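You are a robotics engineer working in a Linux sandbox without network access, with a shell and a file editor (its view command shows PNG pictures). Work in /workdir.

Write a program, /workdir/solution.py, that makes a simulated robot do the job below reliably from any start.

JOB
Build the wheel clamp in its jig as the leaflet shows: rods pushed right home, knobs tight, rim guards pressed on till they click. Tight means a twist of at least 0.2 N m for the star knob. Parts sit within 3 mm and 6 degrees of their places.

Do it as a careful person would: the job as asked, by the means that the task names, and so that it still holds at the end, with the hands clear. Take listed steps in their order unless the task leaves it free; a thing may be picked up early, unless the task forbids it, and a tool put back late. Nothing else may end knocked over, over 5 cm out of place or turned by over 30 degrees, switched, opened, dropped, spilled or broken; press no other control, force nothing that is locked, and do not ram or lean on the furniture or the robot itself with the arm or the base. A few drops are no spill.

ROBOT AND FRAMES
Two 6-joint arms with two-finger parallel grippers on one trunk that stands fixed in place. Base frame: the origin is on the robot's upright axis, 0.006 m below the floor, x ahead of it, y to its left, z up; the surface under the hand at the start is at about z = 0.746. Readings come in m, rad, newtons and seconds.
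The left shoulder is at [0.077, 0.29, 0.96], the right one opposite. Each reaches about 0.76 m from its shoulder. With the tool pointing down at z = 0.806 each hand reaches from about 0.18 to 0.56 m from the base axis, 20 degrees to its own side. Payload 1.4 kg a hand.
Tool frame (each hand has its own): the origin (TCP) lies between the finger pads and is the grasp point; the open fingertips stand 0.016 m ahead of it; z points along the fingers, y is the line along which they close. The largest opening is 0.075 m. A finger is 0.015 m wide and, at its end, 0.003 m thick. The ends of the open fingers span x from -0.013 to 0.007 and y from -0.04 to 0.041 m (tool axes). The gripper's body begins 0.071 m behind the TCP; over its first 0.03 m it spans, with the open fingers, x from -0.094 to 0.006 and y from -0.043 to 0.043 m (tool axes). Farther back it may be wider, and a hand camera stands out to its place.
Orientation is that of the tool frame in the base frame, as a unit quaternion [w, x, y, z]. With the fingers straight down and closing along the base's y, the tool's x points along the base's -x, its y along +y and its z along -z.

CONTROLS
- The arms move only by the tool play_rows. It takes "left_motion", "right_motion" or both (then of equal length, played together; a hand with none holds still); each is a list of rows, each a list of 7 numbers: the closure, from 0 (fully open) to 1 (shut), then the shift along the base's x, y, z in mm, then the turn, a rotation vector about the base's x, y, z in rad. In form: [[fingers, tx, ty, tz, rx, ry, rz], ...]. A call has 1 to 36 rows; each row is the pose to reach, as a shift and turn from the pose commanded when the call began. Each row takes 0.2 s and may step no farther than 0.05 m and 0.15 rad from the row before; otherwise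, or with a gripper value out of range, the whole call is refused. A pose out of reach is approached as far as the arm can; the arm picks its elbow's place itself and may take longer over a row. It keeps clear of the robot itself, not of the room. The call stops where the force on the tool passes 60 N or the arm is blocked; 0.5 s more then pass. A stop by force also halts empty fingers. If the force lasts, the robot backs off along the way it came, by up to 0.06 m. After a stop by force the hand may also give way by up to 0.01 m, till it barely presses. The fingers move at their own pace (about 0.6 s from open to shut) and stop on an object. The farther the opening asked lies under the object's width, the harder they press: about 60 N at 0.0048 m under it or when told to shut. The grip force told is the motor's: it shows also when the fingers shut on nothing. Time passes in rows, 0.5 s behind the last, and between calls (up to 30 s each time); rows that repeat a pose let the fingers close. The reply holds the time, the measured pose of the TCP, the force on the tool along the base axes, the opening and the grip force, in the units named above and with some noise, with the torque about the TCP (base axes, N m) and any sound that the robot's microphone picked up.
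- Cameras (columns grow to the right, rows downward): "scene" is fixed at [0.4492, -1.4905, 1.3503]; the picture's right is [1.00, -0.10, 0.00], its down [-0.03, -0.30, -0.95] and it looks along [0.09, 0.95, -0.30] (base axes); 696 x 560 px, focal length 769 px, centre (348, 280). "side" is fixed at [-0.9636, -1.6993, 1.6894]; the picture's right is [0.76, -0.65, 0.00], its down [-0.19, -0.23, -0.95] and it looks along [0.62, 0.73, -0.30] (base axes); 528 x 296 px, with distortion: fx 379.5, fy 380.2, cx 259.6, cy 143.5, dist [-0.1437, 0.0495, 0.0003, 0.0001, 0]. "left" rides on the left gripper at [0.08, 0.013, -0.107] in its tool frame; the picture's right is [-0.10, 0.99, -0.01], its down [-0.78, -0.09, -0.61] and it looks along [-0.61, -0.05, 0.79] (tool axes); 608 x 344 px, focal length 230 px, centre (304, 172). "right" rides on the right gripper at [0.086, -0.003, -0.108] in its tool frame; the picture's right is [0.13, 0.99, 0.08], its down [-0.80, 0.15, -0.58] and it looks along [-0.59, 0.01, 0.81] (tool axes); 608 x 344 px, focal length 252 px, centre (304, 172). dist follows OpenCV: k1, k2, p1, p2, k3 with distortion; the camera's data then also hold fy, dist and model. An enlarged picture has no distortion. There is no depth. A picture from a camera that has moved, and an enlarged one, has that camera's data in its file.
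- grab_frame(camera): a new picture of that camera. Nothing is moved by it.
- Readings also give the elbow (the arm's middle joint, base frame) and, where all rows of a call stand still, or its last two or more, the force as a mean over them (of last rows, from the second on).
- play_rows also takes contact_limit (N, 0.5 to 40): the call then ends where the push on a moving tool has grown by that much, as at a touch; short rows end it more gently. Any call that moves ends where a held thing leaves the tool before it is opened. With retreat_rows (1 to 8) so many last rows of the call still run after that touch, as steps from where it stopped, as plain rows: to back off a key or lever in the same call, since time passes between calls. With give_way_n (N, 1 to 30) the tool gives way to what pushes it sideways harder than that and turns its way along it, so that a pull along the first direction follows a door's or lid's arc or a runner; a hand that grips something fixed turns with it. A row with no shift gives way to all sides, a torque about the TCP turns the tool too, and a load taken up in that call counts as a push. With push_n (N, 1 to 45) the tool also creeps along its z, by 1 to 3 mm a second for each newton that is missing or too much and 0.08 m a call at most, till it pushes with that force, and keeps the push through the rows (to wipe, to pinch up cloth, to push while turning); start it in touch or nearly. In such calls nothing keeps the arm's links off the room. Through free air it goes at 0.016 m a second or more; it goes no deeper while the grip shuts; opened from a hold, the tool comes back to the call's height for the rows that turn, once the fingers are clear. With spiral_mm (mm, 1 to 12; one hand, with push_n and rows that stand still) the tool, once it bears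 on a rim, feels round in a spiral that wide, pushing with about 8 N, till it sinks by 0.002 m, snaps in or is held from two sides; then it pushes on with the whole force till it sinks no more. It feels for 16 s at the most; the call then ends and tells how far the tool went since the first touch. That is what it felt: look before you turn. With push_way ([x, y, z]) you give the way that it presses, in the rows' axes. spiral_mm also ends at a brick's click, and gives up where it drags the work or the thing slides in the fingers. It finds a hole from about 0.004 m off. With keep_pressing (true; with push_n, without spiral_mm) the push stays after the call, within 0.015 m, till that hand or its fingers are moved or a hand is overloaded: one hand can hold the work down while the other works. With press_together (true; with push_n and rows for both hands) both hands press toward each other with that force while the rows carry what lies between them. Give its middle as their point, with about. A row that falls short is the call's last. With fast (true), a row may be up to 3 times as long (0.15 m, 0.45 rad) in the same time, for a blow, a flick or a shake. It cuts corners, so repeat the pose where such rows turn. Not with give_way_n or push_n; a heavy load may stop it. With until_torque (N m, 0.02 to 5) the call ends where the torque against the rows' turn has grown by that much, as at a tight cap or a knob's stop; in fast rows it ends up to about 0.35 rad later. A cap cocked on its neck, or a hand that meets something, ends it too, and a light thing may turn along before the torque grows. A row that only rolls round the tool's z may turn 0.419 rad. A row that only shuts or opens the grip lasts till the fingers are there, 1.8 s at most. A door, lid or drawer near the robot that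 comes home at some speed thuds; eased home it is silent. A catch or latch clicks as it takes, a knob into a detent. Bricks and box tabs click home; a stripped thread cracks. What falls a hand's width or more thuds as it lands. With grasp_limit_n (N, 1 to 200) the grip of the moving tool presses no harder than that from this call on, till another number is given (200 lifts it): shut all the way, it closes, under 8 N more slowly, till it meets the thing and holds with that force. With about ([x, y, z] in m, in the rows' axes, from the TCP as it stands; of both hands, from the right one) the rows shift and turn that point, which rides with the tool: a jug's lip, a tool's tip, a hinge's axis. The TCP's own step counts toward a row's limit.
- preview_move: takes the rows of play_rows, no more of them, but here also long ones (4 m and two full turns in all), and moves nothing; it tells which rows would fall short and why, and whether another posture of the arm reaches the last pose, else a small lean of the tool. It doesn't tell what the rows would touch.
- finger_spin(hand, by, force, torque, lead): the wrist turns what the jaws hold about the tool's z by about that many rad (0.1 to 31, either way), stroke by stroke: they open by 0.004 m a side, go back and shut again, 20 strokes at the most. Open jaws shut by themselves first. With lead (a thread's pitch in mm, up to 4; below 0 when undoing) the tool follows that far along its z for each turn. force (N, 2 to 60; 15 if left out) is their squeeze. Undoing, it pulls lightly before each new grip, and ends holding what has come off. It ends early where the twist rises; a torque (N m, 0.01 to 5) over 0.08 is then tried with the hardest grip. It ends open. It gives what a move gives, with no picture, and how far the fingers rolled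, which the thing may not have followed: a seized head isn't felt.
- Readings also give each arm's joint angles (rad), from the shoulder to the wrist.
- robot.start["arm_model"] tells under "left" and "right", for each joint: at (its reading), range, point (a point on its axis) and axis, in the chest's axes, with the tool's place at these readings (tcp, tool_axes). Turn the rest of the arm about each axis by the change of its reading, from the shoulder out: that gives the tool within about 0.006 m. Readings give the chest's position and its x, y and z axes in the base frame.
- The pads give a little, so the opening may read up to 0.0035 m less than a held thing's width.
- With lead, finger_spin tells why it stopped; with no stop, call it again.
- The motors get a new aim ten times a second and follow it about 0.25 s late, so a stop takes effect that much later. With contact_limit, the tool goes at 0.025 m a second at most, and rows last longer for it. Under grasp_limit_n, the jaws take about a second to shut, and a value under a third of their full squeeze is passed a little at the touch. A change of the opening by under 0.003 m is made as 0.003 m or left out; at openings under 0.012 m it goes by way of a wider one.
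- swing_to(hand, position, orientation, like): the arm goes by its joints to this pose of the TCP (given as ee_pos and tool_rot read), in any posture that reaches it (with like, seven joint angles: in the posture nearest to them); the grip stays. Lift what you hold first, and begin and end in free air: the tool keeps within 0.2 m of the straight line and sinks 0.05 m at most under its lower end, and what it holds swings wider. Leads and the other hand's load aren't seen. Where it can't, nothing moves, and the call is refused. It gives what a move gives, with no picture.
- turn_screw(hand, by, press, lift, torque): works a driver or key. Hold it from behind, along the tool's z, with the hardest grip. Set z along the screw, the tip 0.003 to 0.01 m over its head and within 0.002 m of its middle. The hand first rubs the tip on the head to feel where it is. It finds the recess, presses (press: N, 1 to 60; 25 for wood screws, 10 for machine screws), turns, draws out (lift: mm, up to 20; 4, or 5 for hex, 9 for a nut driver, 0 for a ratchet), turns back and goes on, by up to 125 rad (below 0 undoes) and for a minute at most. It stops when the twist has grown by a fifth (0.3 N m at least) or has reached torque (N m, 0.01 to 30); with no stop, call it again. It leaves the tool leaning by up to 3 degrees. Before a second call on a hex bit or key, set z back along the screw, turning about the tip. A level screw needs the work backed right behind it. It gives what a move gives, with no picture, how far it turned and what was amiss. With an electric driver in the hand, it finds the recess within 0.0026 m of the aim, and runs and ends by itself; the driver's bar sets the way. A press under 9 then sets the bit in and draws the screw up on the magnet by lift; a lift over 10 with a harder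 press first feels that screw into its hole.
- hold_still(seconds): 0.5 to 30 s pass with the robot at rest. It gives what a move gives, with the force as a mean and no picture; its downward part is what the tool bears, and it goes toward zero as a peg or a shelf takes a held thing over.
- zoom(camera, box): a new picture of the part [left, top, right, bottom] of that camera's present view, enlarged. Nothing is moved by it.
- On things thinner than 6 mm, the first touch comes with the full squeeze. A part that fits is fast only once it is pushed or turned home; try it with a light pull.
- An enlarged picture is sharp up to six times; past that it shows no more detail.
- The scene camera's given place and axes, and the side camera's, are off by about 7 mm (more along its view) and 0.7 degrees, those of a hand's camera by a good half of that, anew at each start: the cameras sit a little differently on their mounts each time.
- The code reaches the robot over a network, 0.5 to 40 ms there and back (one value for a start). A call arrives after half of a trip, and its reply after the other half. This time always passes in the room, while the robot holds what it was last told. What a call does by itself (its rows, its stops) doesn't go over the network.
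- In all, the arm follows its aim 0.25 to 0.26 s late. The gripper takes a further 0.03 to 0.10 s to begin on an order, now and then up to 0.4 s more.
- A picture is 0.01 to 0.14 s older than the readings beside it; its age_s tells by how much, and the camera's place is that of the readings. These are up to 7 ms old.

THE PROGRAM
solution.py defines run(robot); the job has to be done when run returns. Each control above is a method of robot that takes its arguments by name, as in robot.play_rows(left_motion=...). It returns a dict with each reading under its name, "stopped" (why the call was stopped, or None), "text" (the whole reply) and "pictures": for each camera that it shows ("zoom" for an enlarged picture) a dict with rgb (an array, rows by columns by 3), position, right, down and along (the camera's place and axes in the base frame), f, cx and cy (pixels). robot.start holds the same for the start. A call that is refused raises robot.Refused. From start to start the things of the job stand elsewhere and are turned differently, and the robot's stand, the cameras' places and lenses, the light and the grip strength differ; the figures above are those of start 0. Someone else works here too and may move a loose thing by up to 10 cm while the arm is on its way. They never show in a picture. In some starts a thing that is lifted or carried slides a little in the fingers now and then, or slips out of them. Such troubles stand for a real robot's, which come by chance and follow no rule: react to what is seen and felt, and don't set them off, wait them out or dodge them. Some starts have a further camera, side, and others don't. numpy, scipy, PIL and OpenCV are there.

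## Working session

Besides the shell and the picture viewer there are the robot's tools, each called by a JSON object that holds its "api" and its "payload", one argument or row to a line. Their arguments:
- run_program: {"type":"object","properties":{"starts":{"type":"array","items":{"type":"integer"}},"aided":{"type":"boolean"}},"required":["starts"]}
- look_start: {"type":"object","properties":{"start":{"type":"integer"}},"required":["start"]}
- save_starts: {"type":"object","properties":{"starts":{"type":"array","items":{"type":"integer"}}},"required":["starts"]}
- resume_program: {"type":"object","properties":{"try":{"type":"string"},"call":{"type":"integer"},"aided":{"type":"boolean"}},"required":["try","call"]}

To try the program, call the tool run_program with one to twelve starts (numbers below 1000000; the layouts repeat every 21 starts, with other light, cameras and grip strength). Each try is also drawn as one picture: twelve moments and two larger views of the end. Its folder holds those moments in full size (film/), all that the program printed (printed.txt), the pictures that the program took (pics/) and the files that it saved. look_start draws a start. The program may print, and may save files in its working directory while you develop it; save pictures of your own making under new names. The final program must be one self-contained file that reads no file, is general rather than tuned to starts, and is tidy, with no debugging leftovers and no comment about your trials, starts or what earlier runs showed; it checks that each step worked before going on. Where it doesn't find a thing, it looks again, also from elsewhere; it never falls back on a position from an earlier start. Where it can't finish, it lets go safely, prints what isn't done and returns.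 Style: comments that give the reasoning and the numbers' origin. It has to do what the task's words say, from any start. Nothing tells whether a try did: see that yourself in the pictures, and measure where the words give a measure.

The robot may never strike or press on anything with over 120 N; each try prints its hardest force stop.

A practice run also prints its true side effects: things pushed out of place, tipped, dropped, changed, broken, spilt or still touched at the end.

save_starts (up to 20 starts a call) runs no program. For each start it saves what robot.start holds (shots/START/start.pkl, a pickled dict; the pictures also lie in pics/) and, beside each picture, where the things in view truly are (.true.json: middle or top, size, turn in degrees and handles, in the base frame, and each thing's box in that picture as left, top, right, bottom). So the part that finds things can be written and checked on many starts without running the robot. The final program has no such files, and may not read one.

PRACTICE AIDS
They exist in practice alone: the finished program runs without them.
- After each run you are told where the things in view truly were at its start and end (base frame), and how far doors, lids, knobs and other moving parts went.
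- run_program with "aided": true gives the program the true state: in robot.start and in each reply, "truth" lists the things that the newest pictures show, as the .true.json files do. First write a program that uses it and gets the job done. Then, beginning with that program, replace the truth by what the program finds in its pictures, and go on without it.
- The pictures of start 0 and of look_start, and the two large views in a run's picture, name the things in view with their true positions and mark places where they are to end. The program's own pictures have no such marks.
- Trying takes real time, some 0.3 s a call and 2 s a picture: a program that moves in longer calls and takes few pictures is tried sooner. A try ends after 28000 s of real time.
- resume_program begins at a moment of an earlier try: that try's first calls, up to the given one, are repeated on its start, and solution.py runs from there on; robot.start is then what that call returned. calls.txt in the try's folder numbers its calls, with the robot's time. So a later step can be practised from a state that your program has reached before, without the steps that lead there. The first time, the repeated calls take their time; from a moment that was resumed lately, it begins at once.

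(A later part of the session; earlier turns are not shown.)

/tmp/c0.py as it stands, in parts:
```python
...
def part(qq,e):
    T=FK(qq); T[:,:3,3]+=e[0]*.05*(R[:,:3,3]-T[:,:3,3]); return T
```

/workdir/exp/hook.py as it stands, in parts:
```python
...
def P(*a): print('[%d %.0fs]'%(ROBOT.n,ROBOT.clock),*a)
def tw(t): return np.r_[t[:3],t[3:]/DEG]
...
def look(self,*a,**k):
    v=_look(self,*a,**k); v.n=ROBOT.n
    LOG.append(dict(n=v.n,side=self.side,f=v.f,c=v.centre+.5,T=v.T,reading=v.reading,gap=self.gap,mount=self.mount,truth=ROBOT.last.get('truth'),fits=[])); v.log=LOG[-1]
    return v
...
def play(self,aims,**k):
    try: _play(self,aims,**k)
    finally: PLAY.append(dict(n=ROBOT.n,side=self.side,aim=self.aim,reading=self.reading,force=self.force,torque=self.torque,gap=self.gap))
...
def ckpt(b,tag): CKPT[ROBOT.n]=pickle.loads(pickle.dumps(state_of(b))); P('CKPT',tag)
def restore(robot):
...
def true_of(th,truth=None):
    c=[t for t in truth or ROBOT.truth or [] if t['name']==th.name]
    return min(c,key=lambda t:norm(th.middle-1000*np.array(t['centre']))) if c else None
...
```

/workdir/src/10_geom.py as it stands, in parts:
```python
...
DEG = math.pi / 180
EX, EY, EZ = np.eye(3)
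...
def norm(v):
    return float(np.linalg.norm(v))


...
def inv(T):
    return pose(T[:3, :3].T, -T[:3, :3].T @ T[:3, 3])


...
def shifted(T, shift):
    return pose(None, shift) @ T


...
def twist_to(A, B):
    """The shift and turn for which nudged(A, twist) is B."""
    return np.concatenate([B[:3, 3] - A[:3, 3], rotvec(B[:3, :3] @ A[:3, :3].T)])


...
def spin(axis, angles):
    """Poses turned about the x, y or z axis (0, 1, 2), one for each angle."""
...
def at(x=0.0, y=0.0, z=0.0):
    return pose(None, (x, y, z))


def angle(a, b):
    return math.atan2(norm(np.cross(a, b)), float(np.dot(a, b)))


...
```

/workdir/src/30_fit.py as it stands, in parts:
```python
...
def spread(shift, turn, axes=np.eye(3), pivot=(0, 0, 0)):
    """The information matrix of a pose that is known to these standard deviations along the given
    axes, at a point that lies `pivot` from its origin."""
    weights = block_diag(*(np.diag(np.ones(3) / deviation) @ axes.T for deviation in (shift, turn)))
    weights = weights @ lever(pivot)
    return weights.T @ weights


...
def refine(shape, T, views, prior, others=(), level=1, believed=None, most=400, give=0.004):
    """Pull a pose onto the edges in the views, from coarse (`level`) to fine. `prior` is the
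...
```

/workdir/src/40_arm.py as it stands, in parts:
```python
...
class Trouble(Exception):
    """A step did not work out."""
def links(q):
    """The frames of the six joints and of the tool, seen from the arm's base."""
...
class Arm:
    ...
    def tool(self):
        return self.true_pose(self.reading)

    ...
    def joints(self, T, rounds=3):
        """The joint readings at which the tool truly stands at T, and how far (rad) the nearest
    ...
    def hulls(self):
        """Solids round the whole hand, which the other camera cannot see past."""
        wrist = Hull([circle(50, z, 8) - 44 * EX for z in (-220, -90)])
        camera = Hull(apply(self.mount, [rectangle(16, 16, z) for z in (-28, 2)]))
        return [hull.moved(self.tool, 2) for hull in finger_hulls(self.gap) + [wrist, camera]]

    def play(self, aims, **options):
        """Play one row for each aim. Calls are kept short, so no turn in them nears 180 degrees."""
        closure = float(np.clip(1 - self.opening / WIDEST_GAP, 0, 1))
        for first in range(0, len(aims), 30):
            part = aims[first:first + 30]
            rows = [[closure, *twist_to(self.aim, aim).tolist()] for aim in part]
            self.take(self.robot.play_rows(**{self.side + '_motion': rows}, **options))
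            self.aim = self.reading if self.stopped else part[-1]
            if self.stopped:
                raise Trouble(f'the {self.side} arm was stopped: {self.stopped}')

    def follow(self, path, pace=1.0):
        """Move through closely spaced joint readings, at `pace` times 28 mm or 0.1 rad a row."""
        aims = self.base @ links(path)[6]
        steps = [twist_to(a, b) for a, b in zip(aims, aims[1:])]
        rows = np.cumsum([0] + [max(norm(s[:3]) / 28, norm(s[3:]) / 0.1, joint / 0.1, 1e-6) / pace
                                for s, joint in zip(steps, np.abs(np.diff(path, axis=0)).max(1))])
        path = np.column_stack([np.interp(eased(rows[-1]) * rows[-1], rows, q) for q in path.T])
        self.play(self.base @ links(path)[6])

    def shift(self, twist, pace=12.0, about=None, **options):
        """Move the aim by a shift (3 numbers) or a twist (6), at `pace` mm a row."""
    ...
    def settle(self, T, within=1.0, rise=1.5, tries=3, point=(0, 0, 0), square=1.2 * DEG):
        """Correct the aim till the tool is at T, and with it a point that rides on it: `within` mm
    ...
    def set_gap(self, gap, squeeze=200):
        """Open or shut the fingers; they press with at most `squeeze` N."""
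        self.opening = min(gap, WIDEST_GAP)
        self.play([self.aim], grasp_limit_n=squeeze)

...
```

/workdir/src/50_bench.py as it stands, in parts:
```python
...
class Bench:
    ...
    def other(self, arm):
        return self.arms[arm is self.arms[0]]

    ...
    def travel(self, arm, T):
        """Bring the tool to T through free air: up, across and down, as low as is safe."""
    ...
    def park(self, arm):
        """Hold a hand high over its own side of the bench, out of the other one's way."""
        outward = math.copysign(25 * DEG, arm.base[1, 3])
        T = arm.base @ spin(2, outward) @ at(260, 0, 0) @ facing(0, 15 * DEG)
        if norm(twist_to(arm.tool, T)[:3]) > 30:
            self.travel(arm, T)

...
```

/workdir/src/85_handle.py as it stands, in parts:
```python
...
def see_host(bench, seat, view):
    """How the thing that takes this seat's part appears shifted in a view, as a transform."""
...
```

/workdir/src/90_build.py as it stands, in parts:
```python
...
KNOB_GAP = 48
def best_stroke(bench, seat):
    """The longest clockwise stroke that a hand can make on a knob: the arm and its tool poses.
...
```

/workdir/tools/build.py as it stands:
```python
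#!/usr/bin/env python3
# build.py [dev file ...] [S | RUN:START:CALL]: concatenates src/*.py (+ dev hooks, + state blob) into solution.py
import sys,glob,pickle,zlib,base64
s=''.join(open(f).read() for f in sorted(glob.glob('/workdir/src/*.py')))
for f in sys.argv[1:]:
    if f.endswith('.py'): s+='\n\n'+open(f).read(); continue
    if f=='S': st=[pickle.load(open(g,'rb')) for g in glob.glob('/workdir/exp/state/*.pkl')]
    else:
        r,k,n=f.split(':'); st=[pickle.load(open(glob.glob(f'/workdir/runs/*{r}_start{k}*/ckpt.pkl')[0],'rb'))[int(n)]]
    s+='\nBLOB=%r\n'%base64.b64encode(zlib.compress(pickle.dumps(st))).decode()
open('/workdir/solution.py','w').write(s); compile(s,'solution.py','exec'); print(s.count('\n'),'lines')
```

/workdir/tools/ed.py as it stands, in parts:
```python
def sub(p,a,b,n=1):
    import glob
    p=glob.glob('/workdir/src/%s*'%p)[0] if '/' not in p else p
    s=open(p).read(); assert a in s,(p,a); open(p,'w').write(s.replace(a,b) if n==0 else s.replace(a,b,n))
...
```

```bash
cd /workdir && cat src/80_plan.py src/68_locate.py src/70_survey.py
```

```text
# ---------------------------------------------------------------------------------------------
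# Planning. A part can go from one place to another if one arm can hold it in the same grip at
# both. Where no grip serves, it is set down on the way, to be taken anew or by the other hand.
# ---------------------------------------------------------------------------------------------

HOVER = 40.0  # mm over a grip, from where the hand goes straight down
SPARE = (14.0, 7.0)  # how much wider than a part the fingers open: as a rule, and in a tight spot
ROD_HELD = 135.0  # mm of a rod that are pushed in before it is let go: it then lies in two brackets
IN_THE_WAY = 12.0  # the cost of having to move another part first; one move costs about 3
TOO_TIGHT = 1000.0
# How far a part may lean when it is let go and still fall onto the intended face: about half
# the angle at which it would tip over.
LEANS = {'rim guard': (0, -10, 10, -20, 20), 'star knob': (0, -10, 10)}


class Place:
    """A pose for a part, with the shifts from it that the part passes on its way there."""
    fussy = 1  # how much an upright hand is worth
    swing = 0  # how far the hand must be able to turn the part clockwise there

    def __init__(self, T, way=(HOVER * EZ, 0 * EZ), leans=(0,)):
        self.T, self.way, self.leans = T, way, leans


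class Seat(Place):
    """A part's place in the clamp. It goes `depth` mm into or onto the part in the seat `host`."""
    fussy = 2.5

    def __init__(self, label, name, T, host, depth, way=None):
        super().__init__(T, way or ((depth + 15) * EZ, 0 * EZ))
        self.label, self.name, self.host, self.depth = label, name, host, depth
        self.thing, self.done = None, False


def make_seats(bench):
    """The leaflet's steps, in its order. Far holes come first: the hand leans over the near ones."""
    def on(host, x=0.0, y=0.0, z=0.0):
        return (host.T if host else bench.jig.T) @ at(*np.array([x, y, z]) * bench.scale)

    scale, along = bench.scale, bench.jig.T[:3, 1]
    end, carriage, slider = seats = [
        Seat(name, name, on(None, y=y, z=POCKET_FLOOR), None, (POCKET_TOP - POCKET_FLOOR) * scale)
        for name, y in POCKET_Y.items()]
    sides = (('far', 1), ('near', -1))
    depth = (POCKET_Y[end.name] - POCKET_Y[slider.name] + 2 * HALF_WIDTH[end.name]) * scale
    for word, side in sides:
        T = on(end, side * BORE_X, HALF_WIDTH[end.name] - ROD_HALF, BORE_Z) @ spin(0, 90 * DEG)
        seats.append(Seat(f'{word} guide rod', 'guide rod', T, slider, depth,
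                          (-(depth + 15) * along, (ROD_HELD - depth) * along)))
    for host in (carriage, slider):
        seats.append(Seat(f'star knob of the {host.name}', 'star knob', on(host, z=BRACKET_TOP), host,
                          (STUD_TOP - BRACKET_TOP) * scale))
        seats[-1].swing = 60 * DEG
    claws = [Seat(f'{word} claw of the {host.name}', 'clamp claw',
                  on(host, x=side * EAR_HOLE_X, z=BRACKET_TOP - CLAW_PIN), host, CLAW_PIN * scale)
             for word, side in sides for host in (end, slider)]
    return seats + claws + [Seat(f'rim guard on the {claw.label}', 'rim guard', on(claw, z=CLAW_SHOULDER),
                                 claw, (CLAW_LENGTH - CLAW_SHOULDER) * scale) for claw in claws]


def short_of(values, wanted, least):
    """A cost that rises from 0 at `wanted` to 1 at `least`. A little below that will do for a
    part that is in the hand already, but not for a plan."""
    share = np.maximum((wanted - values) / (wanted - least), 0)
    return share * np.select([share > 1.3, share > 1], [np.inf, TOO_TIGHT], 1)


def reach_costs(arm, tools, place):
    """How awkward these tool poses are for an arm, all along its way to a place."""
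    tilt = np.arccos(np.clip(-tools[..., 2, 2], -1, 1))
    costs = np.where(tilt < 72 * DEG, 0, np.inf)
    for shift, swing in itertools.product(place.way, {0, place.swing}):
        k = costs < np.inf
        passed = turned(at(*shift), -swing * EZ, place.T[:3, 3]) @ tools[k]
        costs[k] = np.maximum(costs[k], 3 * short_of(arm.joints(passed, 1)[1], 0.3, 0.04))
    return costs + place.fussy * (tilt / (45 * DEG)) ** 2


def room_costs(bench, arm, thing, tools, gap):
    """How tight it is for the hand at these poses round a thing. Fingertips may come close to
    what is fixed; the rest of the hand should not, and nothing may touch a loose part."""
    balls, others = hand_balls(gap, arm.mount), bench.but(thing)
    fingers = balls[:, 2] > -55
    fixed, loose = ([other for other in others if other.loose == flag] for flag in (False, True))
    return (short_of(bench.clearance(tools, balls[fingers], fixed), 3, 0)
            + 2 * short_of(bench.clearance(tools, balls[~fingers], fixed), 14, 1)
            + np.minimum(2 * short_of(bench.clearance(tools, balls, loose, False), 15, 4), IN_THE_WAY))


def best_tools(bench, arm, thing, place, grips):
    """For each grip, the best tool pose at a place, its cost, and how wide to open there."""
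    tools, leaning = poses_at(thing.kind, place, grips.poses)
    bound = reach_costs(arm, tools, place) + leaning[:, None] + grips.costs / 2
    costs, gaps = np.full(bound.shape, np.inf), np.zeros(bound.shape)
    rank = bound.argsort(0).argsort(0)
    # Room is slow to work out, so poses are tried in order of promise till none can do better.
    for first, last in ((0, 1), (1, 4), (4, 12), (12, 40)):
        for (extra, spare), width in itertools.product(enumerate(SPARE), set(grips.widths)):
            k = (rank >= first) & (rank < last) & (bound + extra + 0.7 < costs.min(0)) & (grips.widths == width)
            if k.any():
                new = bound[k] + extra + room_costs(bench, arm, thing, shifted(tools[k], place.way[-1]), width + spare)
                gaps[k] = np.where(new < costs[k], width + spare, gaps[k])
                costs[k] = np.minimum(new, costs[k])
    best = costs.argmin(0), np.arange(len(grips.poses))
    return tools[best], costs[best], gaps[best]


def poses_at(kind, place, grips):
    """Tool poses for each grip (second axis) and each way that a part may lie or lean at a place."""
    twins = spin(2, np.arange(0, 360, 10) * DEG) if place.swing else kind.twins
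    lying = (place.T @ twins)[:, None] + np.zeros_like(grips)
    middle, floor = apply(place.T, kind.middle), apply(place.T, kind.shape.corners)[:, 2].min()
    poses = []
    for lean in place.leans:
        T = lying.copy()
        if lean:
            axes = (lying @ grips)[..., :3, 1].reshape(-1, 3)
            R = Rotation.from_rotvec(axes * lean * DEG).as_matrix().reshape(*T.shape[:2], 3, 3)
            T[..., :3, :] = R @ shifted(T, -middle)[..., :3, :]
            lowest = (T[..., 2, :3] @ kind.shape.corners[::3].T).min(-1) + T[..., 2, 3]
            T[..., :3, 3] += middle * [1, 1, 0] + (floor - lowest)[..., None] * EZ
        poses.append(T @ grips)
    return np.vstack(poses), np.repeat(np.abs(place.leans) / 15, len(twins))


class Grasps:
    """For each arm and each grip, the best tool pose at a place, its cost and its opening."""

    def __init__(self, bench, thing, place, grips=None):
        self.place, self.grips = place, grips or thing.kind.grips
        self.tools, self.costs, self.gaps = map(np.array, zip(*(
            best_tools(bench, arm, thing, place, self.grips) for arm in bench.arms)))


class Move:
    """One carry of a thing, as the first of those that cost `cost` in all."""

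    def __init__(self, bench, thing, start, end, cost):
        a, g = np.unravel_index(np.argmin(start.costs + end.costs), start.costs.shape)
        self.thing, self.arm, self.place, self.cost = thing, bench.arms[a], end.place, cost
        self.width, self.gap = start.grips.widths[g], start.gaps[a, g]
        self.pick, self.put = start.tools[a, g], end.tools[a, g]

    def blocker(self, bench):
        """A loose thing that stands in the way of the hand or of what it carries, if any."""
        hand = hand_balls(self.gap, self.arm.mount)
        laden = np.vstack([hand, self.thing.kind.balls(inv(self.pick) @ self.thing.T)])
        path = np.array([shifted(self.put, shift) for shift in np.linspace(*self.place.way, 20)])
        for other in bench.but(self.thing):
            if other.loose and min(bench.clearance(self.pick[None], hand, [other], False)[0],
                                   bench.clearance(path, laden, [other], False).min()) < 3.9:
                return other
        return None


def free_places(bench, thing, rests):
    """Places on the mat, well clear of everything and of the way that the rods have to go."""
    spots = np.array(list(itertools.product(range(200, 660, 10), range(-560, 561, 10), [bench.table + 3])))
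    room = np.min([bench.on_mat(spots) - 10] + [other.distance(spots, 150) for other in bench.but(thing)], 0)
    if any(other.loose and other.name == 'guide rod' for other in bench.but(thing)):
        room = np.minimum(room, np.abs(apply(inv(bench.jig.T), spots)[:, 0]) - 85)
    size = np.ptp(thing.shape.bounds, axis=0)
    far = np.sort([np.linalg.norm((spots - arm.base[:3, 3])[:, :2], axis=1) for arm in bench.arms], 0)
    merits = np.where((room > size.min() / 2 + 14) & (far[0] < 620), np.minimum(room, 60) - far[1] / 15, -np.inf)
    places = []
    for _ in range(14):
        if merits.max() > -np.inf:
            spot = spots[merits.argmax()]
            merits[np.linalg.norm(spots - spot, axis=1) < 90] = -np.inf
            for rest in rests:
                rest = at(*-apply(rest, thing.kind.middle)[:2]) @ rest
                for T in at(*spot - 3 * EZ) @ spin(2, np.arange(0, thing.kind.period(rest), 45 * DEG)) @ rest:
                    if (bench.clearance(T[None], thing.kind.balls(), bench.but(thing), False)[0] > 8
                            and bench.on_mat(apply(T, thing.shape.corners)).min() > 5):
                        places.append(Place(T, leans=LEANS.get(thing.name, (0,))))
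    return places


def carry_costs(starts, ends):
    """The cost of one carry from each of the starts to each of the ends."""
    first, last = (np.array([grasps.costs.ravel() for grasps in some]) for some in (starts, ends))
    here, there = (np.array([grasps.place.T[:3, 3] for grasps in some]) for some in (starts, ends))
    return 3 + (first[:, None] + last).min(2) + np.linalg.norm(here[:, None] - there, axis=2) / 500


def plan(bench, things, seat=None):
    """The first move of the easiest way to get one of the things to the seat, or just aside."""
    starts = {thing: Grasps(bench, thing, Place(thing.T)) for thing in things}
    goals = {thing: Grasps(bench, thing, seat) for thing in things} if seat else {}
    moves = [Move(bench, thing, starts[thing], goal, carry_costs([starts[thing]], [goal])[0, 0])
             for thing, goal in goals.items()]
    thing, kind = min(things, key=lambda thing: starts[thing].costs.min()), things[0].kind
    for rests, enough in ((kind.rests[:1], 9), (kind.rests, 25)):
        if min((move.cost for move in moves), default=np.inf) < enough:
            break
        places = free_places(bench, thing, rests)
        if not places:
            continue
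        puts = [Grasps(bench, thing, place) for place in places]
        picks = [Grasps(bench, thing, Place(place.T)) for place in places] if kind.name in LEANS else puts
        onward = np.array([pick.costs.min() for pick in picks])
        if seat:
            onward, between = carry_costs(picks, [goals[thing]])[:, 0], carry_costs(picks, puts)
            for _ in range(3):
                onward = np.minimum(onward, (between + onward).min(1))
        totals = carry_costs([starts[thing]], puts)[0] + onward
        moves.append(Move(bench, thing, starts[thing], puts[totals.argmin()], totals.min()))
    move = min(moves, key=lambda move: move.cost, default=None)
    if move is None or move.cost >= TOO_TIGHT:
        raise Trouble(f'no grip serves to move a {kind.name}')
    return move


def grounded(bench, kind, T, eye):
    """A fitted pose, set level and moved along the line of sight onto the mat, a plate or the
    rack, if it is that near to lying there."""
    k = np.argmin(np.abs(kind.rests[:, 2, 2] - T[2, 2]))
    up = kind.rests[k, 2, :3]
    if abs(up[2]) < 0.9:
        twins = spin(2, [heading(T[2]) - heading(up)]) if kind.round else kind.twins
        T = max(T @ twins, key=lambda twin: twin[2, :3] @ up)
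    if angle(T[2, :3], up) > 5 * DEG:
        return T
    middle = apply(T, kind.middle)
    levels = bench.table + np.array([0, PLATE_TOP - 0.2, 12.7]) * bench.scale
    rises = levels + apply(kind.rests[k], kind.middle)[2] - middle[2]
    rise, sight = rises[np.abs(rises).argmin()], unit(eye - middle)
    if abs(rise) > 4:
        return T
    sideways = sight[:2] / sight[2] if sight[2] > 0.6 else (0, 0)
    return shifted(turned(T, arc(T[:3, :3] @ up, EZ), middle), rise * np.r_[sideways, 1])


def right_way_round(bench, T, view):
    """The end bracket's outline is the same both ways round. On one long side it has steel caps,
    which are far brighter than the black face, and on the other bores, which are darker."""
    def brightness(points):
        points = [(side * x, HALF_WIDTH['end bracket'], BORE_Z + z) for x, z, _ in points for side in (-1, 1)]
        pixels = view.project(apply(T, np.array(points) * bench.scale))
        x, y = np.clip(np.round(pixels), 0, view.size - 1).astype(int).T
        return view.rgb[y, x].mean() + 8

    if (view.eye - T[:3, 3]) @ T[:3, 1] < 0:
        T = T @ spin(2, math.pi)
    capped = brightness(circle(3) + BORE_X * EX) > 1.25 * brightness(circle(3) + 12 * EX)
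    return T if capped else T @ spin(2, math.pi)


def locate(bench, thing, views, reach, fresh=False):
    """Fit a thing that lies within `reach` mm of where it is believed to be. With `fresh`, its
    height is not known well, and a small one may also lie on another face."""
    kind, middle, view = thing.kind, thing.middle, views[0]
    others = bench.hulls(thing, middle)
    prior = spread((10, 10, 6 if fresh else 1.5), np.array([1, 1, 15]) * DEG)
    poses, fits = [thing.T], [Fit(thing.T)]
    if kind.name == 'guide rod':
        poses, fits = [], [fit_rod(kind.shape, thing.T, views, prior, reach, others)]
    elif fresh and np.ptp(kind.shape.bounds, axis=0).max() < 50:
        floor = thing.corners[:, 2].min()
        for rest in kind.rests:
            rest = at(*-apply(rest, kind.middle)[:2]) @ rest
            poses += list(at(*middle[:2], floor) @ spin(2, np.arange(0, kind.period(rest), 12 * DEG)) @ rest)
    starts = [found for T in poses for found in slide(kind.shape, T, view, reach, 2, others, 2)]
    for _, T in sorted(starts, key=rating)[-5:]:
        sight = apply(T, kind.middle) - view.eye
        if len(poses) == 1:
            T = shifted(T, sight * (middle[2] - view.eye[2] - sight[2]) / min(sight[2], -norm(sight) / 2))
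        rough = refine(kind.shape, T, views, prior, others, 2)
        fits.append(refine(kind.shape, rough.T, views, prior, others, 2, T))
    fit = max(fits, key=lambda fit: fit.score)
    fit.raw = fit.T  #D
    fit.T = grounded(bench, kind, fit.T, view.eye)
    return fit


# Survey postures: distance of the tool from the arm's base, its lean, and the arm's turns
# outwards (degrees). Together they show each spot within reach in two pictures or more.
SURVEY = ((200, -8, (35, 0, -35)), (300, -5, (-55, -20, 15, 50)), (420, 5, (28, 3, -22, -47)),
          (490, 12, (-25, 10)))
# What is on the bench. Large things come first, so that bits of them are not taken for small ones.
STOCK = {'leaflet': 1, 'holder': 1, 'sliding bracket': 1, 'head carriage': 1, 'rack': 1,
         'guide rod': 2, 'end bracket': 1, 'rim guard': 4, 'clamp claw': 4, 'star knob': 2}


def survey(bench, offset=0):
    views = []
    for arm in bench.arms:
        bench.park(bench.other(arm))
        for reach, lean, turns in SURVEY:
            for turn in np.sign(arm.base[1, 3]) * np.add(turns, offset) * DEG:
                tools = np.array([arm.base @ spin(2, turn) @ at(r) @ facing(0, (lean + more) * DEG)
                                  for r in range(reach, reach - 200, -25) for more in (0, 8)])
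                tools[:, 2, 3] = bench.table + 170
                good = (arm.joints(tools)[1] > 0.05) & (bench.clearance(tools, bench.balls(arm), bench.things) > 20)
                if good.any():
                    bench.travel(arm, tools[good][0])
                    views.append(arm.look())
    return views


def look_round(bench, points, count):
    """Pictures of a patch of the bench, from sides as unlike as can be."""
    views, middle = [], points.mean(0)
    for _ in range(count):
        used = [unit(view.eye - middle) for view in views]
        arm = bench.face(None, middle[None] + 40 * EZ, lambda sights: sum(
            6 * np.maximum(0.7 - np.linalg.norm(sights - sight, axis=1), 0) for sight in used) - 2 * sights[:, 2])
        views.append(arm.look(points, 30))
    return views


def inspect(bench, thing):
    """Look at a supposed part from close by and measure its pose. False if it is not there."""
    def close_up(points, margin, dislike):
        return bench.face(thing, points[::len(points) // 12], dislike).look(points, margin)

    if thing.name == 'guide rod':
        # It is too long for one picture. Its ends, seen from either side, also give its height.
        across = np.cross(thing.T[:3, 2], EZ)
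        views = [close_up(thing.corners[side * thing.shape.corners[:, 2] > 0], 50,
                          lambda sights: -3 * sights @ (EZ + side * across)) for side in (-1, 1)]
    else:
        # The end bracket's way round shows on its long sides.
        liked = 4 * thing.T[:3, 1] if thing.name == 'end bracket' else EZ
        views = [close_up(thing.corners, 18, lambda sights: -np.abs(sights @ liked))]
    fit = locate(bench, thing, views, 18, fresh=True)
    thing.T = right_way_round(bench, fit.T, views[0]) if thing.name == 'end bracket' else fit.T
    for view in views: view.log['fits'].append((thing.name, thing.T))  #D
    P('  inspect', thing.name, '%.2f' % fit.score, fit.count, thing.middle.round(), 'dz %.1f' % (fit.raw[2, 3] - fit.T[2, 3]), terr(thing))  #D
    return fit.score > FOUND and not any(clash(thing, other) for other in bench.but(thing))


def register(bench, candidates, tries):
    """Add the first of some candidates to the bench that proves to be there."""
    for thing in itertools.islice(candidates, tries):
        with contextlib.suppress(Trouble):
            if not thing.loose or inspect(bench, thing):
                bench.things.append(thing)
                return True
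    return False


def seek(bench, kind, near=None):
    """Find one more part of a kind, however it lies: round the place `near`, then all over."""
    bench.unseen = UNSEEN
    for attempt in range(near is None, 3):
        if attempt == 0:
            views = look_round(bench, circle(150) + [*near[:2], bench.table], 3)
        else:
            # A black part on a black plate shows only in enlarged pictures.
            views, near = survey(bench, 8 * (-1) ** attempt), None
            for plate in bench.things:
                if plate.name in ('jig', 'holder', 'rack'):
                    views += look_round(bench, plate.corners, 2)
        if register(bench, Search(bench, views).find(kind, kind.rests, near), 4):
            bench.unseen = 0
            return
    raise Trouble(f'a {kind.name} was not found')


def take_stock(bench):
    search = Search(bench, survey(bench))
    bench.border = search.mat_border()
    bench.things = [thing for thing in bench.things if thing.name != 'leaflet']
    for name, count in STOCK.items():
        candidates = search.find(bench.kinds[name], bench.kinds[name].rests)
        for _ in range(count):
            register(bench, candidates, 2)
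    for name, count in STOCK.items():
        while bench.kinds[name].part and sum(thing.name == name for thing in bench.things) < count:
            seek(bench, bench.kinds[name])
    bench.unseen = 0
```

```bash
cd /workdir && cat tools/ed.py && python3 - <<'E'
import sys; sys.path.insert(0,'tools')
from ed import *
sub('40_','''    def play(self, aims, **options):
        """Play one row for each aim. Calls are kept short, so no turn in them nears 180 degrees."""''','''    def play(self, aims, trail=math.inf, **options):
        """Play one row for each aim. Calls are kept short, so no turn in them nears 180 degrees.
        An arm that ends over `trail` mm off has fallen short, and then counts from where it is."""''')
sub('40_','''            self.aim = self.reading if self.stopped else part[-1]
            if self.stopped:
                raise Trouble(f'the {self.side} arm was stopped: {self.stopped}')''','''            self.aim = part[-1]
            if self.stopped or norm((self.aim - self.reading)[:3, 3]) > trail:
                self.aim = self.reading
                raise Trouble(f'the {self.side} arm did not get there ({self.stopped or "it fell short"})')''')
sub('40_','''        self.play(self.base @ links(path)[6])

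    def shift''','''        self.play(self.base @ links(path)[6], trail=25)

    def shift''')
E
cat > exp/e13.py <<'E'
@dev_run
def run(robot):
    b=restore(robot); seat=b.seats[5]; knob=seat.thing
    arm,tools=best_stroke(b,seat); P(arm.side,len(tools),angle(tools[0,:3,2],-EZ)/DEG)
    def tq(): return (arm.torque+np.cross(arm.tool[:3,3]-seat.T[:3,3],arm.force)/1000)[2]
    def tell(fit=False):
        v=arm.look(knob.corners,15); t=true_of(knob); h=0
        if fit:
            M=see_host(b,seat,v); T0=M@seat.T@at(z=height)
            f=max((refine(knob.shape,T0@spin(2,a*DEG),[v],spread((.3,.3,2),np.array([.3,.3,10])*DEG),b.hulls(knob),2) for a in range(0,60,12)),key=lambda f:f.score); h=(inv(M)@f.T)[2,3]-seat.T[2,3]; v.log['fits'].append((knob.name,f.T))
        P('   h %.2f'%h, tw(twist_to(arm.aim, arm.reading)).round(1), arm.force, 'tq %.2f'%tq(),'%.1f' % arm.gap, arm.sounds, t['centre'][2], t['yaw'], t['tilt']); return h
    height=7; b.arms[0].shift(30*EZ); b.park(b.other(arm)); arm.opening=KNOB_GAP; b.travel(arm,shifted(tools[0],30*EZ)); arm.settle(shifted(tools[0],height*EZ))
    for k in range(22):
        tell(True); height=1000*true_of(knob)['centre'][2]-820.5
        q=arm.joints(shifted(tools,(height-3)*EZ))[0]
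        arm.set_gap(0,15)
        if arm.gap<20: return P('nothing')
        for i in range(0,len(q)-1,4):
            arm.follow(q[i:i+5],1.4)
            if tq()>0.2: break
        tell()
        if tq()>0.2: break
        arm.set_gap(KNOB_GAP); arm.follow(arm.joints(shifted(tools,height*EZ))[0][::-1],1.4)
    arm.set_gap(KNOB_GAP); tell(); arm.follow(arm.joints(shifted(tools,height*EZ))[0][:i+5][::-1],1.4); tell(True)
    ckpt(b,'down')
    q=arm.joints(tools)[0]
    for force in (15,200):
        arm.set_gap(0,force); tell()
        for i in range(14): arm.follow(q[i:i+2],0.7); tell()
        arm.set_gap(KNOB_GAP); tell(); arm.follow(q[:15][::-1]); tell(True)
E
python3 tools/build.py exp/hook.py exp/e13.py 024:0:41
```

```text
def sub(p,a,b,n=1):
    import glob
    p=glob.glob('/workdir/src/%s*'%p)[0] if '/' not in p else p
    s=open(p).read(); assert a in s,(p,a); open(p,'w').write(s.replace(a,b) if n==0 else s.replace(a,b,n))
def func(p,name,new):
    """replace top-level def/class or method `name`"""
    import glob,re
    p=glob.glob('/workdir/src/%s*'%p)[0] if '/' not in p else p
    L=open(p).read().split('\n'); i=[k for k,l in enumerate(L) if re.match(r'\s*(def|class) %s\b'%name,l)]; assert len(i)==1,(p,name,i); i=i[0]
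    ind=len(L[i])-len(L[i].lstrip()); j=i+1
    while j<len(L) and (not L[j].strip() or len(L[j])-len(L[j].lstrip())>ind): j+=1
    if new:
        while not L[j-1].strip(): j-=1
    open(p,'w').write('\n'.join(L[:i]+(new.strip('\n').split('\n') if new else [])+L[j:]))
2310 lines
```

{"api": "resume_program", "payload": {
  "try": "024_start0",
  "call": 494,
  "aided": true
}}

```text
start 0: the program ran to its end; ended at 1064 s after 254 calls; force stops 0; side effects: none; picture: runs/026_start0/film.png
truly, at the start (base frame, m): end bracket middle [0.624, 0.329, 0.761], turned 100.0 degrees; head carriage middle [0.361, 0.375, 0.767], turned -129.0 degrees; sliding bracket middle [0.468, 0.47, 0.767], turned 1.0 degrees; guide rod middle [0.321, 0.015, 0.752], turned -178.0 degrees; guide rod middle [0.424, 0.062, 0.752], turned -175.0 degrees; clamp claw middle [0.492, -0.306, 0.776], turned -147.0 degrees; clamp claw middle [0.569, -0.329, 0.776], turned 156.0 degrees; clamp claw middle [0.707, -0.271, 0.776], turned 81.0 degrees; clamp claw middle [0.638, -0.112, 0.776], turned 62.0 degrees; star knob middle [0.568, -0.154, 0.76], turned -154.0 degrees; star knob middle [0.721, -0.175, 0.76], turned -150.0 degrees; rim guard middle [0.479, -0.156, 0.755], turned 150.0 degrees; rim guard middle [0.325, -0.253, 0.755], turned -50.0 degrees; rim guard middle [0.422, -0.455, 0.755], turned 158.0 degrees; rim guard middle [0.407, -0.4, 0.762], turned 31.0 degrees
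truly, at the end (base frame, m): end bracket middle [0.534, 0.201, 0.792], turned -86.0 degrees; head carriage middle [0.542, 0.079, 0.799], turned -86.0 degrees; sliding bracket middle [0.549, -0.041, 0.799], turned -86.0 degrees; guide rod middle [0.506, 0.056, 0.791], turned 4.0 degrees; guide rod middle [0.58, 0.061, 0.791], turned 4.0 degrees; clamp claw middle [0.492, -0.306, 0.776], turned -147.0 degrees; clamp claw middle [0.569, -0.329, 0.776], turned 156.0 degrees; clamp claw middle [0.707, -0.271, 0.776], turned 81.0 degrees; clamp claw middle [0.638, -0.112, 0.776], turned 62.0 degrees; star knob middle [0.542, 0.079, 0.821], turned -109.0 degrees; star knob middle [0.721, -0.175, 0.76], turned -150.0 degrees; rim guard middle [0.479, -0.156, 0.755], turned 150.0 degrees; rim guard middle [0.325, -0.253, 0.755], turned -50.0 degrees; rim guard middle [0.422, -0.455, 0.755], turned 158.0 degrees; rim guard middle [0.407, -0.4, 0.762], turned 31.0 degrees; leaflet middle [0.869, 0.093, 0.878], turned -88.0 degrees
```

```bash
cd /workdir && tools/pr 026 0 200 | grep -v host | sed 's/  */ /g' | cut -c1-150
```

```text
[0 0s] [(16, 'r'), (20, 'r'), (20, 'r'), (22, 'r'), (22, 'r'), (1, 'l'), (27, 'l'), (30, 'l'), (31, 'l'), (31, 'l'), (31, 'l'), (30, 'l'), (30, 'l')]
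[0 0s] left 32 40.000000000000014
[7 705s] h 7.11 [-0.1 -0.7 -1.8 -0.2 0.5 -0.1] [ 3.7 -2.5 -0.9] tq 0.04 49.3 [] 0.828 174.0 0
[17 721s] h 0.00 [ 1.2 2. -1.9 0.9 -0.4 0.7] [-4. -0.1 0. ] tq 0.11 30.4 [] 0.828 19.0 0
[20 728s] h 6.57 [ 0.1 -0.5 0.8 -0.2 -0.1 -0.2] [-4.6 3.7 0.6] tq -0.05 48.4 [] 0.828 19.0 0
[30 743s] h 0.00 [ 1.1 1.4 2. 0.3 -0.3 0.8] [-4.7 1. 1.9] tq 0.04 34.3 [] 0.827 -135.0 0
[33 750s] h 6.11 [ 1.1 -0.9 1. -0.3 -0. -0.4] [ 2.7 -1.9 0.5] tq -0.03 48.4 [] 0.827 -135.0 0
[43 765s] h 0.00 [ 0.7 0.5 0.1 0.8 -0.2 0.3] [-7.5 2.6 -0.1] tq 0.06 31.5 [] 0.827 72.0 0
[46 773s] h 5.56 [ 0.3 -1.1 0.4 -0.1 0.4 -0.3] [ 3.3 -1.1 0.4] tq 0.03 47.5 [] 0.827 72.0 0
[56 788s] h 0.00 [ 1.2 1.7 -0.5 1.1 -0.3 -0.1] [-7.5 1.9 0.2] tq 0.08 33.7 [] 0.826 -84.0 0
[59 795s] h 5.10 [ 0.4 -1.4 0.7 -0.2 -0.1 -0.1] [-4.3 3.5 -0.4] tq -0.07 47.5 [] 0.826 -84.0 0
[69 810s] h 0.00 [ 0.8 0.8 2.2 0.3 -0.2 0.9] [-4.5 0.7 2. ] tq 0.08 33.2 [] 0.826 123.0 0
[72 818s] h 4.54 [ 1. -1.4 -0.6 -0.3 0.2 -0.2] [-4.7 3.9 0.4] tq -0.07 48.4 [] 0.826 123.0 0
[82 833s] h 0.00 [ 1. 0.7 1.2 0.3 -0.1 0.6] [-4.7 0.2 2.5] tq 0.08 31.5 [] 0.825 -34.0 0
[85 840s] h 4.07 [ 1.1 -0.9 0.7 -0.2 0.1 -0.2] [-3.4 3.3 0.2] tq -0.08 48.4 [] 0.825 -34.0 0
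[95 855s] h 0.00 [ 1. 0.8 1.1 0.6 -0.4 0.2] [-8.2 2.9 1.1] tq 0.08 34.3 [] 0.825 172.0 0
[98 862s] h 3.53 [ 0.7 -1. 1. -0.1 0.1 -0.4] [-4. 4.2 0. ] tq -0.06 48.4 [] 0.825 172.0 0
[108 877s] h 0.00 [ 1.4 1.3 -1.8 1. -0.2 0.5] [-6.6 1.1 -0.4] tq 0.09 30.4 [] 0.824 18.0 0
[111 884s] h 3.16 [ 1.5 -1.3 0.9 -0.3 0.3 -0. ] [-3.5 2.8 1. ] tq -0.03 48.4 [] 0.824 18.0 0
[121 899s] h 0.00 [ 1.2 1.2 -0.2 0.8 -0.4 0.7] [-5.6 1.4 -0.2] tq 0.09 34.3 [] 0.824 -136.0 0
[124 906s] h 2.58 [ 1.8 -2. 0.6 -0.3 -0. -0.1] [-0.9 1.6 -0.7] tq -0.01 48.2 [] 0.824 -136.0 0
[134 921s] h 0.00 [ 0.7 -0.2 2.5 0.2 -0.1 0.5] [-6.1 1.2 2.6] tq 0.07 31.9 [] 0.823 71.0 0
[137 929s] h 2.02 [-0.1 -0.8 -2.7 -0. 0.4 -0.1] [ 4.8 -3.1 -0.1] tq 0.03 47.7 [] 0.823 69.0 0
[147 944s] h 0.00 [ 0.8 0.2 -0.8 0.8 -0.4 0.7] [-6.6 1.5 -0.8] tq 0.11 33.0 [] 0.823 -87.0 0
[150 951s] h 1.62 [ 0.9 -1.2 0.2 0. 0.3 -0. ] [-5. 3.9 0.2] tq -0.01 48.0 [] 0.823 -87.0 0
[160 966s] h 0.00 [ 0.9 0. 1.3 0.4 -0.3 0.4] [-5.6 1.5 2.6] tq 0.03 33.9 [] 0.822 120.0 0
[163 973s] h 1.14 [ 0.4 -2.1 0.2 -0.1 0.4 -0. ] [-2.5 3. 0.6] tq -0.04 47.7 [] 0.822 120.0 0
[173 988s] h 0.00 [ 0.8 0.4 -0.1 0.8 -0.5 0.8] [-5.6 2.8 0.2] tq 0.06 30.8 [] 0.822 -37.0 0
[176 995s] h 0.63 [ 1.4 -1.5 0.8 -0.2 0.3 -0.1] [-0.5 0.8 1. ] tq -0.02 47.5 [] 0.822 -37.0 0
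[182 1004s] h 0.00 [ 1.2 -0.6 1.2 -0.1 0.2 2.4] [-6.8 3.4 4.5] tq 0.32 34.3 [] 0.821 -109.0 0
[184 1005s] h 0.00 [ 1. -1.2 0.4 0.3 0.1 0.6] [-1.9 1.4 1.4] tq 0.02 48.4 [] 0.821 -109.0 0
[186 1008s] h 0.31 [ 1.4 -1.5 0. -0.1 0.2 -0.1] [-3.5 2.8 0.8] tq -0.06 48.4 [] 0.821 -109.0 0
[186 1008s] CKPT down
[188 1010s] h 0.00 [ 1.1 -0.1 0.2 0.2 0.1 -0. ] [ 3.4 -2.9 4. ] tq 0.13 33.4 [] 0.821 -109.0 0
[190 1012s] h 0.00 [ 0.8 0.1 1.3 0.1 -1. 2.2] [ 2.7 -5.2 4.9] tq 0.59 33.9 [] 0.821 -109.0 0
[192 1014s] h 0.00 [ 1.3 1. 1.2 0.2 -1.1 2.4] [ 2.9 -4. 4.9] tq 0.61 34.3 [] 0.821 -109.0 0
[194 1015s] h 0.00 [ 1.7 1.3 1.2 0.1 -1.1 2.6] [ 1.9 -4.2 4.6] tq 0.51 34.5 [] 0.821 -109.0 0
[196 1017s] h 0.00 [ 1.9 1.4 0.9 0.2 -1. 2.6] [ 2.1 -3.2 2.9] tq 0.56 34.3 [] 0.821 -109.0 0
[198 1018s] h 0.00 [ 2.5 1.5 0.6 0.2 -1.1 2.9] [ 1.9 -2.7 2.7] tq 0.48 33.9 [] 0.821 -109.0 0
[200 1020s] h 0.00 [ 3.3 1.6 0.6 0.1 -1.1 2.2] [ 2.6 -2. 2. ] tq 0.30 33.2 [] 0.821 -109.0 0
[202 1021s] h 0.00 [ 4.5 1.1 0.7 0.5 -1.2 1.6] [ 2.9 -1.1 0.7] tq 0.20 32.1 [] 0.821 -109.0 0
[204 1023s] h 0.00 [ 5.3 0.5 0.7 0.3 -1.1 2.1] [ 0.7 -0.8 0.4] tq 0.15 30.8 [] 0.821 -109.0 0
[206 1025s] h 0.00 [ 6.5 0.5 0.4 -0.1 -1.3 2.3] [ 3.3 -0.7 -0.7] tq 0.36 29.9 [] 0.821 -109.0 0
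[208 1027s] h 0.00 [ 7. -0.2 0.5 -0.7 -1.7 3.9] [ 1.1 -0.6 1. ] tq 0.65 30.1 [] 0.821 -109.0 0
[210 1028s] h 0.00 [ 7.7 0.1 0.5 -1.1 -1.6 4.3] [ 4.6 -4.2 -0.1] tq 0.90 31.2 [] 0.821 -109.0 0
[212 1029s] h 0.00 [ 8.2 -1.1 0.8 -1.5 -1.8 4.9] [ 7. -4.4 -0.6] tq 0.87 32.1 [] 0.822 -109.0 0
[214 1031s] h 0.00 [ 9.6 -1.7 1.1 -1.6 -1.7 4.8] [ 8.4 -4.6 -0.8] tq 0.86 33.0 [] 0.822 -109.0 0
[216 1032s] h 0.00 [11.3 -2.5 1.7 -1.7 -2.1 4.1] [ 9.4 -6.3 -0.2] tq 0.78 33.4 [] 0.822 -109.0 0
[218 1033s] h 0.00 [ 2.1 -1.6 -2.1 0. -0.1 0.6] [ 0.8 0.5 -1.9] tq 0.03 48.4 [] 0.821 -109.0 0
[220 1037s] h 0.37 [ 1.3 -1.5 0.1 -0.1 0.2 -0.1] [-4.4 4.7 0. ] tq -0.11 48.4 [] 0.821 -109.0 0
[222 1039s] h 0.00 [ 0.6 -1. 0.1 0.1 0.4 0.2] [-4.8 2.1 0.6] tq -0.12 33.4 [] 0.822 -109.0 0
[224 1041s] h 0.00 [ 0.1 0.3 0.3 -0.6 -0.9 3.5] [ 4.9 -6.6 4.5] tq 1.65 33.7 [] 0.822 -109.0 1
[226 1042s] h 0.00 [ 0.1 -0.4 0. -1.5 -1.4 4.9] [ 6.3 -7.7 5. ] tq 2.02 34.1 [] 0.822 -109.0 1
[228 1044s] h 0.00 [ 0.4 -0.1 0.1 -2.1 -1.6 5.8] [ 5.9 -5.9 4.6] tq 2.17 34.8 [] 0.822 -109.0 1
[230 1045s] h 0.00 [ 1.2 0.5 -0.3 -1.9 -1.6 6.3] [ 3.3 -4.4 5.2] tq 1.87 34.8 [] 0.822 -109.0 1
[232 1046s] h 0.00 [ 2.6 1.1 -0.1 -1.8 -1.9 6. ] [ 4.7 -5.2 3.7] tq 1.84 34.5 [] 0.822 -109.0 1
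[234 1048s] h 0.00 [ 3.8 1.1 -0.2 -1.9 -1.9 5.8] [ 3.9 -4.3 1.9] tq 1.49 33.9 [] 0.822 -109.0 0
[236 1049s] h 0.00 [ 6.1 1.2 -0.1 -0.8 -1.6 4.1] [ 5.4 -2.6 0.3] tq 0.75 32.3 [] 0.821 -109.0 0
[238 1051s] h 0.00 [ 7.3 0.8 0.2 -0.9 -2.1 3.7] [ 5.9 -4. -0.1] tq 0.70 30.8 [] 0.821 -109.0 0
[240 1052s] h 0.00 [ 7.6 0.6 0.2 -1.2 -2.1 4. ] [ 7.1 -4.7 -1.1] tq 1.00 29.9 [] 0.822 -109.0 0
[242 1054s] h 0.00 [ 7. 0.3 0.2 -1.4 -2.1 6.1] [ 7.6 -5.6 -0.1] tq 1.42 29.7 [] 0.822 -109.0 0
[244 1055s] h 0.00 [ 8. 1.3 0.5 -2.6 -1.9 8.4] [ 6.2 -5.5 -0.6] tq 1.84 30.4 [] 0.822 -109.0 1
[246 1056s] h 0.00 [ 8.5 1.8 0.5 -3.4 -1.7 10.2] [ 8.2 -6.6 0. ] tq 2.26 30.8 [] 0.822 -109.0 2
[248 1058s] h 0.00 [ 9.9 1.7 0.6 -3.4 -1.6 11.3] [ 6.4 -8.1 0. ] tq 2.38 31.7 [] 0.822 -109.0 2
[250 1059s] h 0.00 [11.5 1.8 1.2 -3.8 -1.7 11.4] [ 9.7 -10.6 0.7] tq 2.38 32.3 [] 0.822 -109.0 2
[252 1060s] h 0.00 [ 2.7 -1.8 -2.6 -0.1 -0.3 0.8] [ 2.9 -2.2 -2.2] tq 0.03 48.4 [] 0.821 -109.0 0
[254 1064s] h 0.36 [ 1.2 -1.6 0.2 -0.1 0.3 -0.3] [-4.3 2.7 0.2] tq -0.04 48.4 [] 0.821 -109.0 0
[254 1064s] end; cpu 3
```

```bash
cd /workdir; ls exp tools; cat exp/e12.py; cat tools/dry.py
```

```text
exp:
e1.py
e10.py
e11.py
e12.py
e13.py
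e2.py
e3.py
e4.py
e5.py
e6.py
e7.py
e8.py
e9.py
hook.py
lib0.py
state

tools:
build.py
det.py
dev.py
dry.py
ed.py
fingfit.py
kinfit.py
measure.py
mont.py
pl
pose6.py
pr
recal.py
sfm.py
shapes_p.py
show
tri.py
truth.py
vw.py
@dev_run
def run(robot):
    b=restore(robot); b.unseen=0
    for seat in [s for s in b.seats if not s.done][:COUNT]:
        build_in(b,seat); seat.done=True; ckpt(b,seat.label)
COUNT=1
import sys; sys.path.insert(0,'/workdir/tools')
from dev import *
def desc(m): return '%s%.0f/%.0f'%(m.arm.side[0],angle(m.pick[:3,2],-EZ)/DEG,angle(m.put[:3,2],-EZ)/DEG)
for s in sys.argv[1:]:
    b=state(s); b.unseen=0; t0=time.time(); out=[]
    for seat in make_seats(b):
        o=seat.name[-4:].strip()+':'
        try:
            for it in range(8):
                m=plan(b,[t for t in b.things if t.loose and t.name==seat.name],seat); c=m.cost
                if it==0: o+='[%.0f]'%c
                bl=m.blocker(b)
                if bl: m=plan(b,[bl]); o+='(%s %s)'%(bl.name[-4:],desc(m)); bl.T=m.place.T; continue
                o+=desc(m)+' '; m.thing.T=m.place.T
                if m.place is seat: m.thing.seat=seat; break
        except Trouble as e: o+='FAIL '
        out.append(o)
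    print(s,'%.0fs'%(time.time()-t0),''.join(out),flush=True)
```

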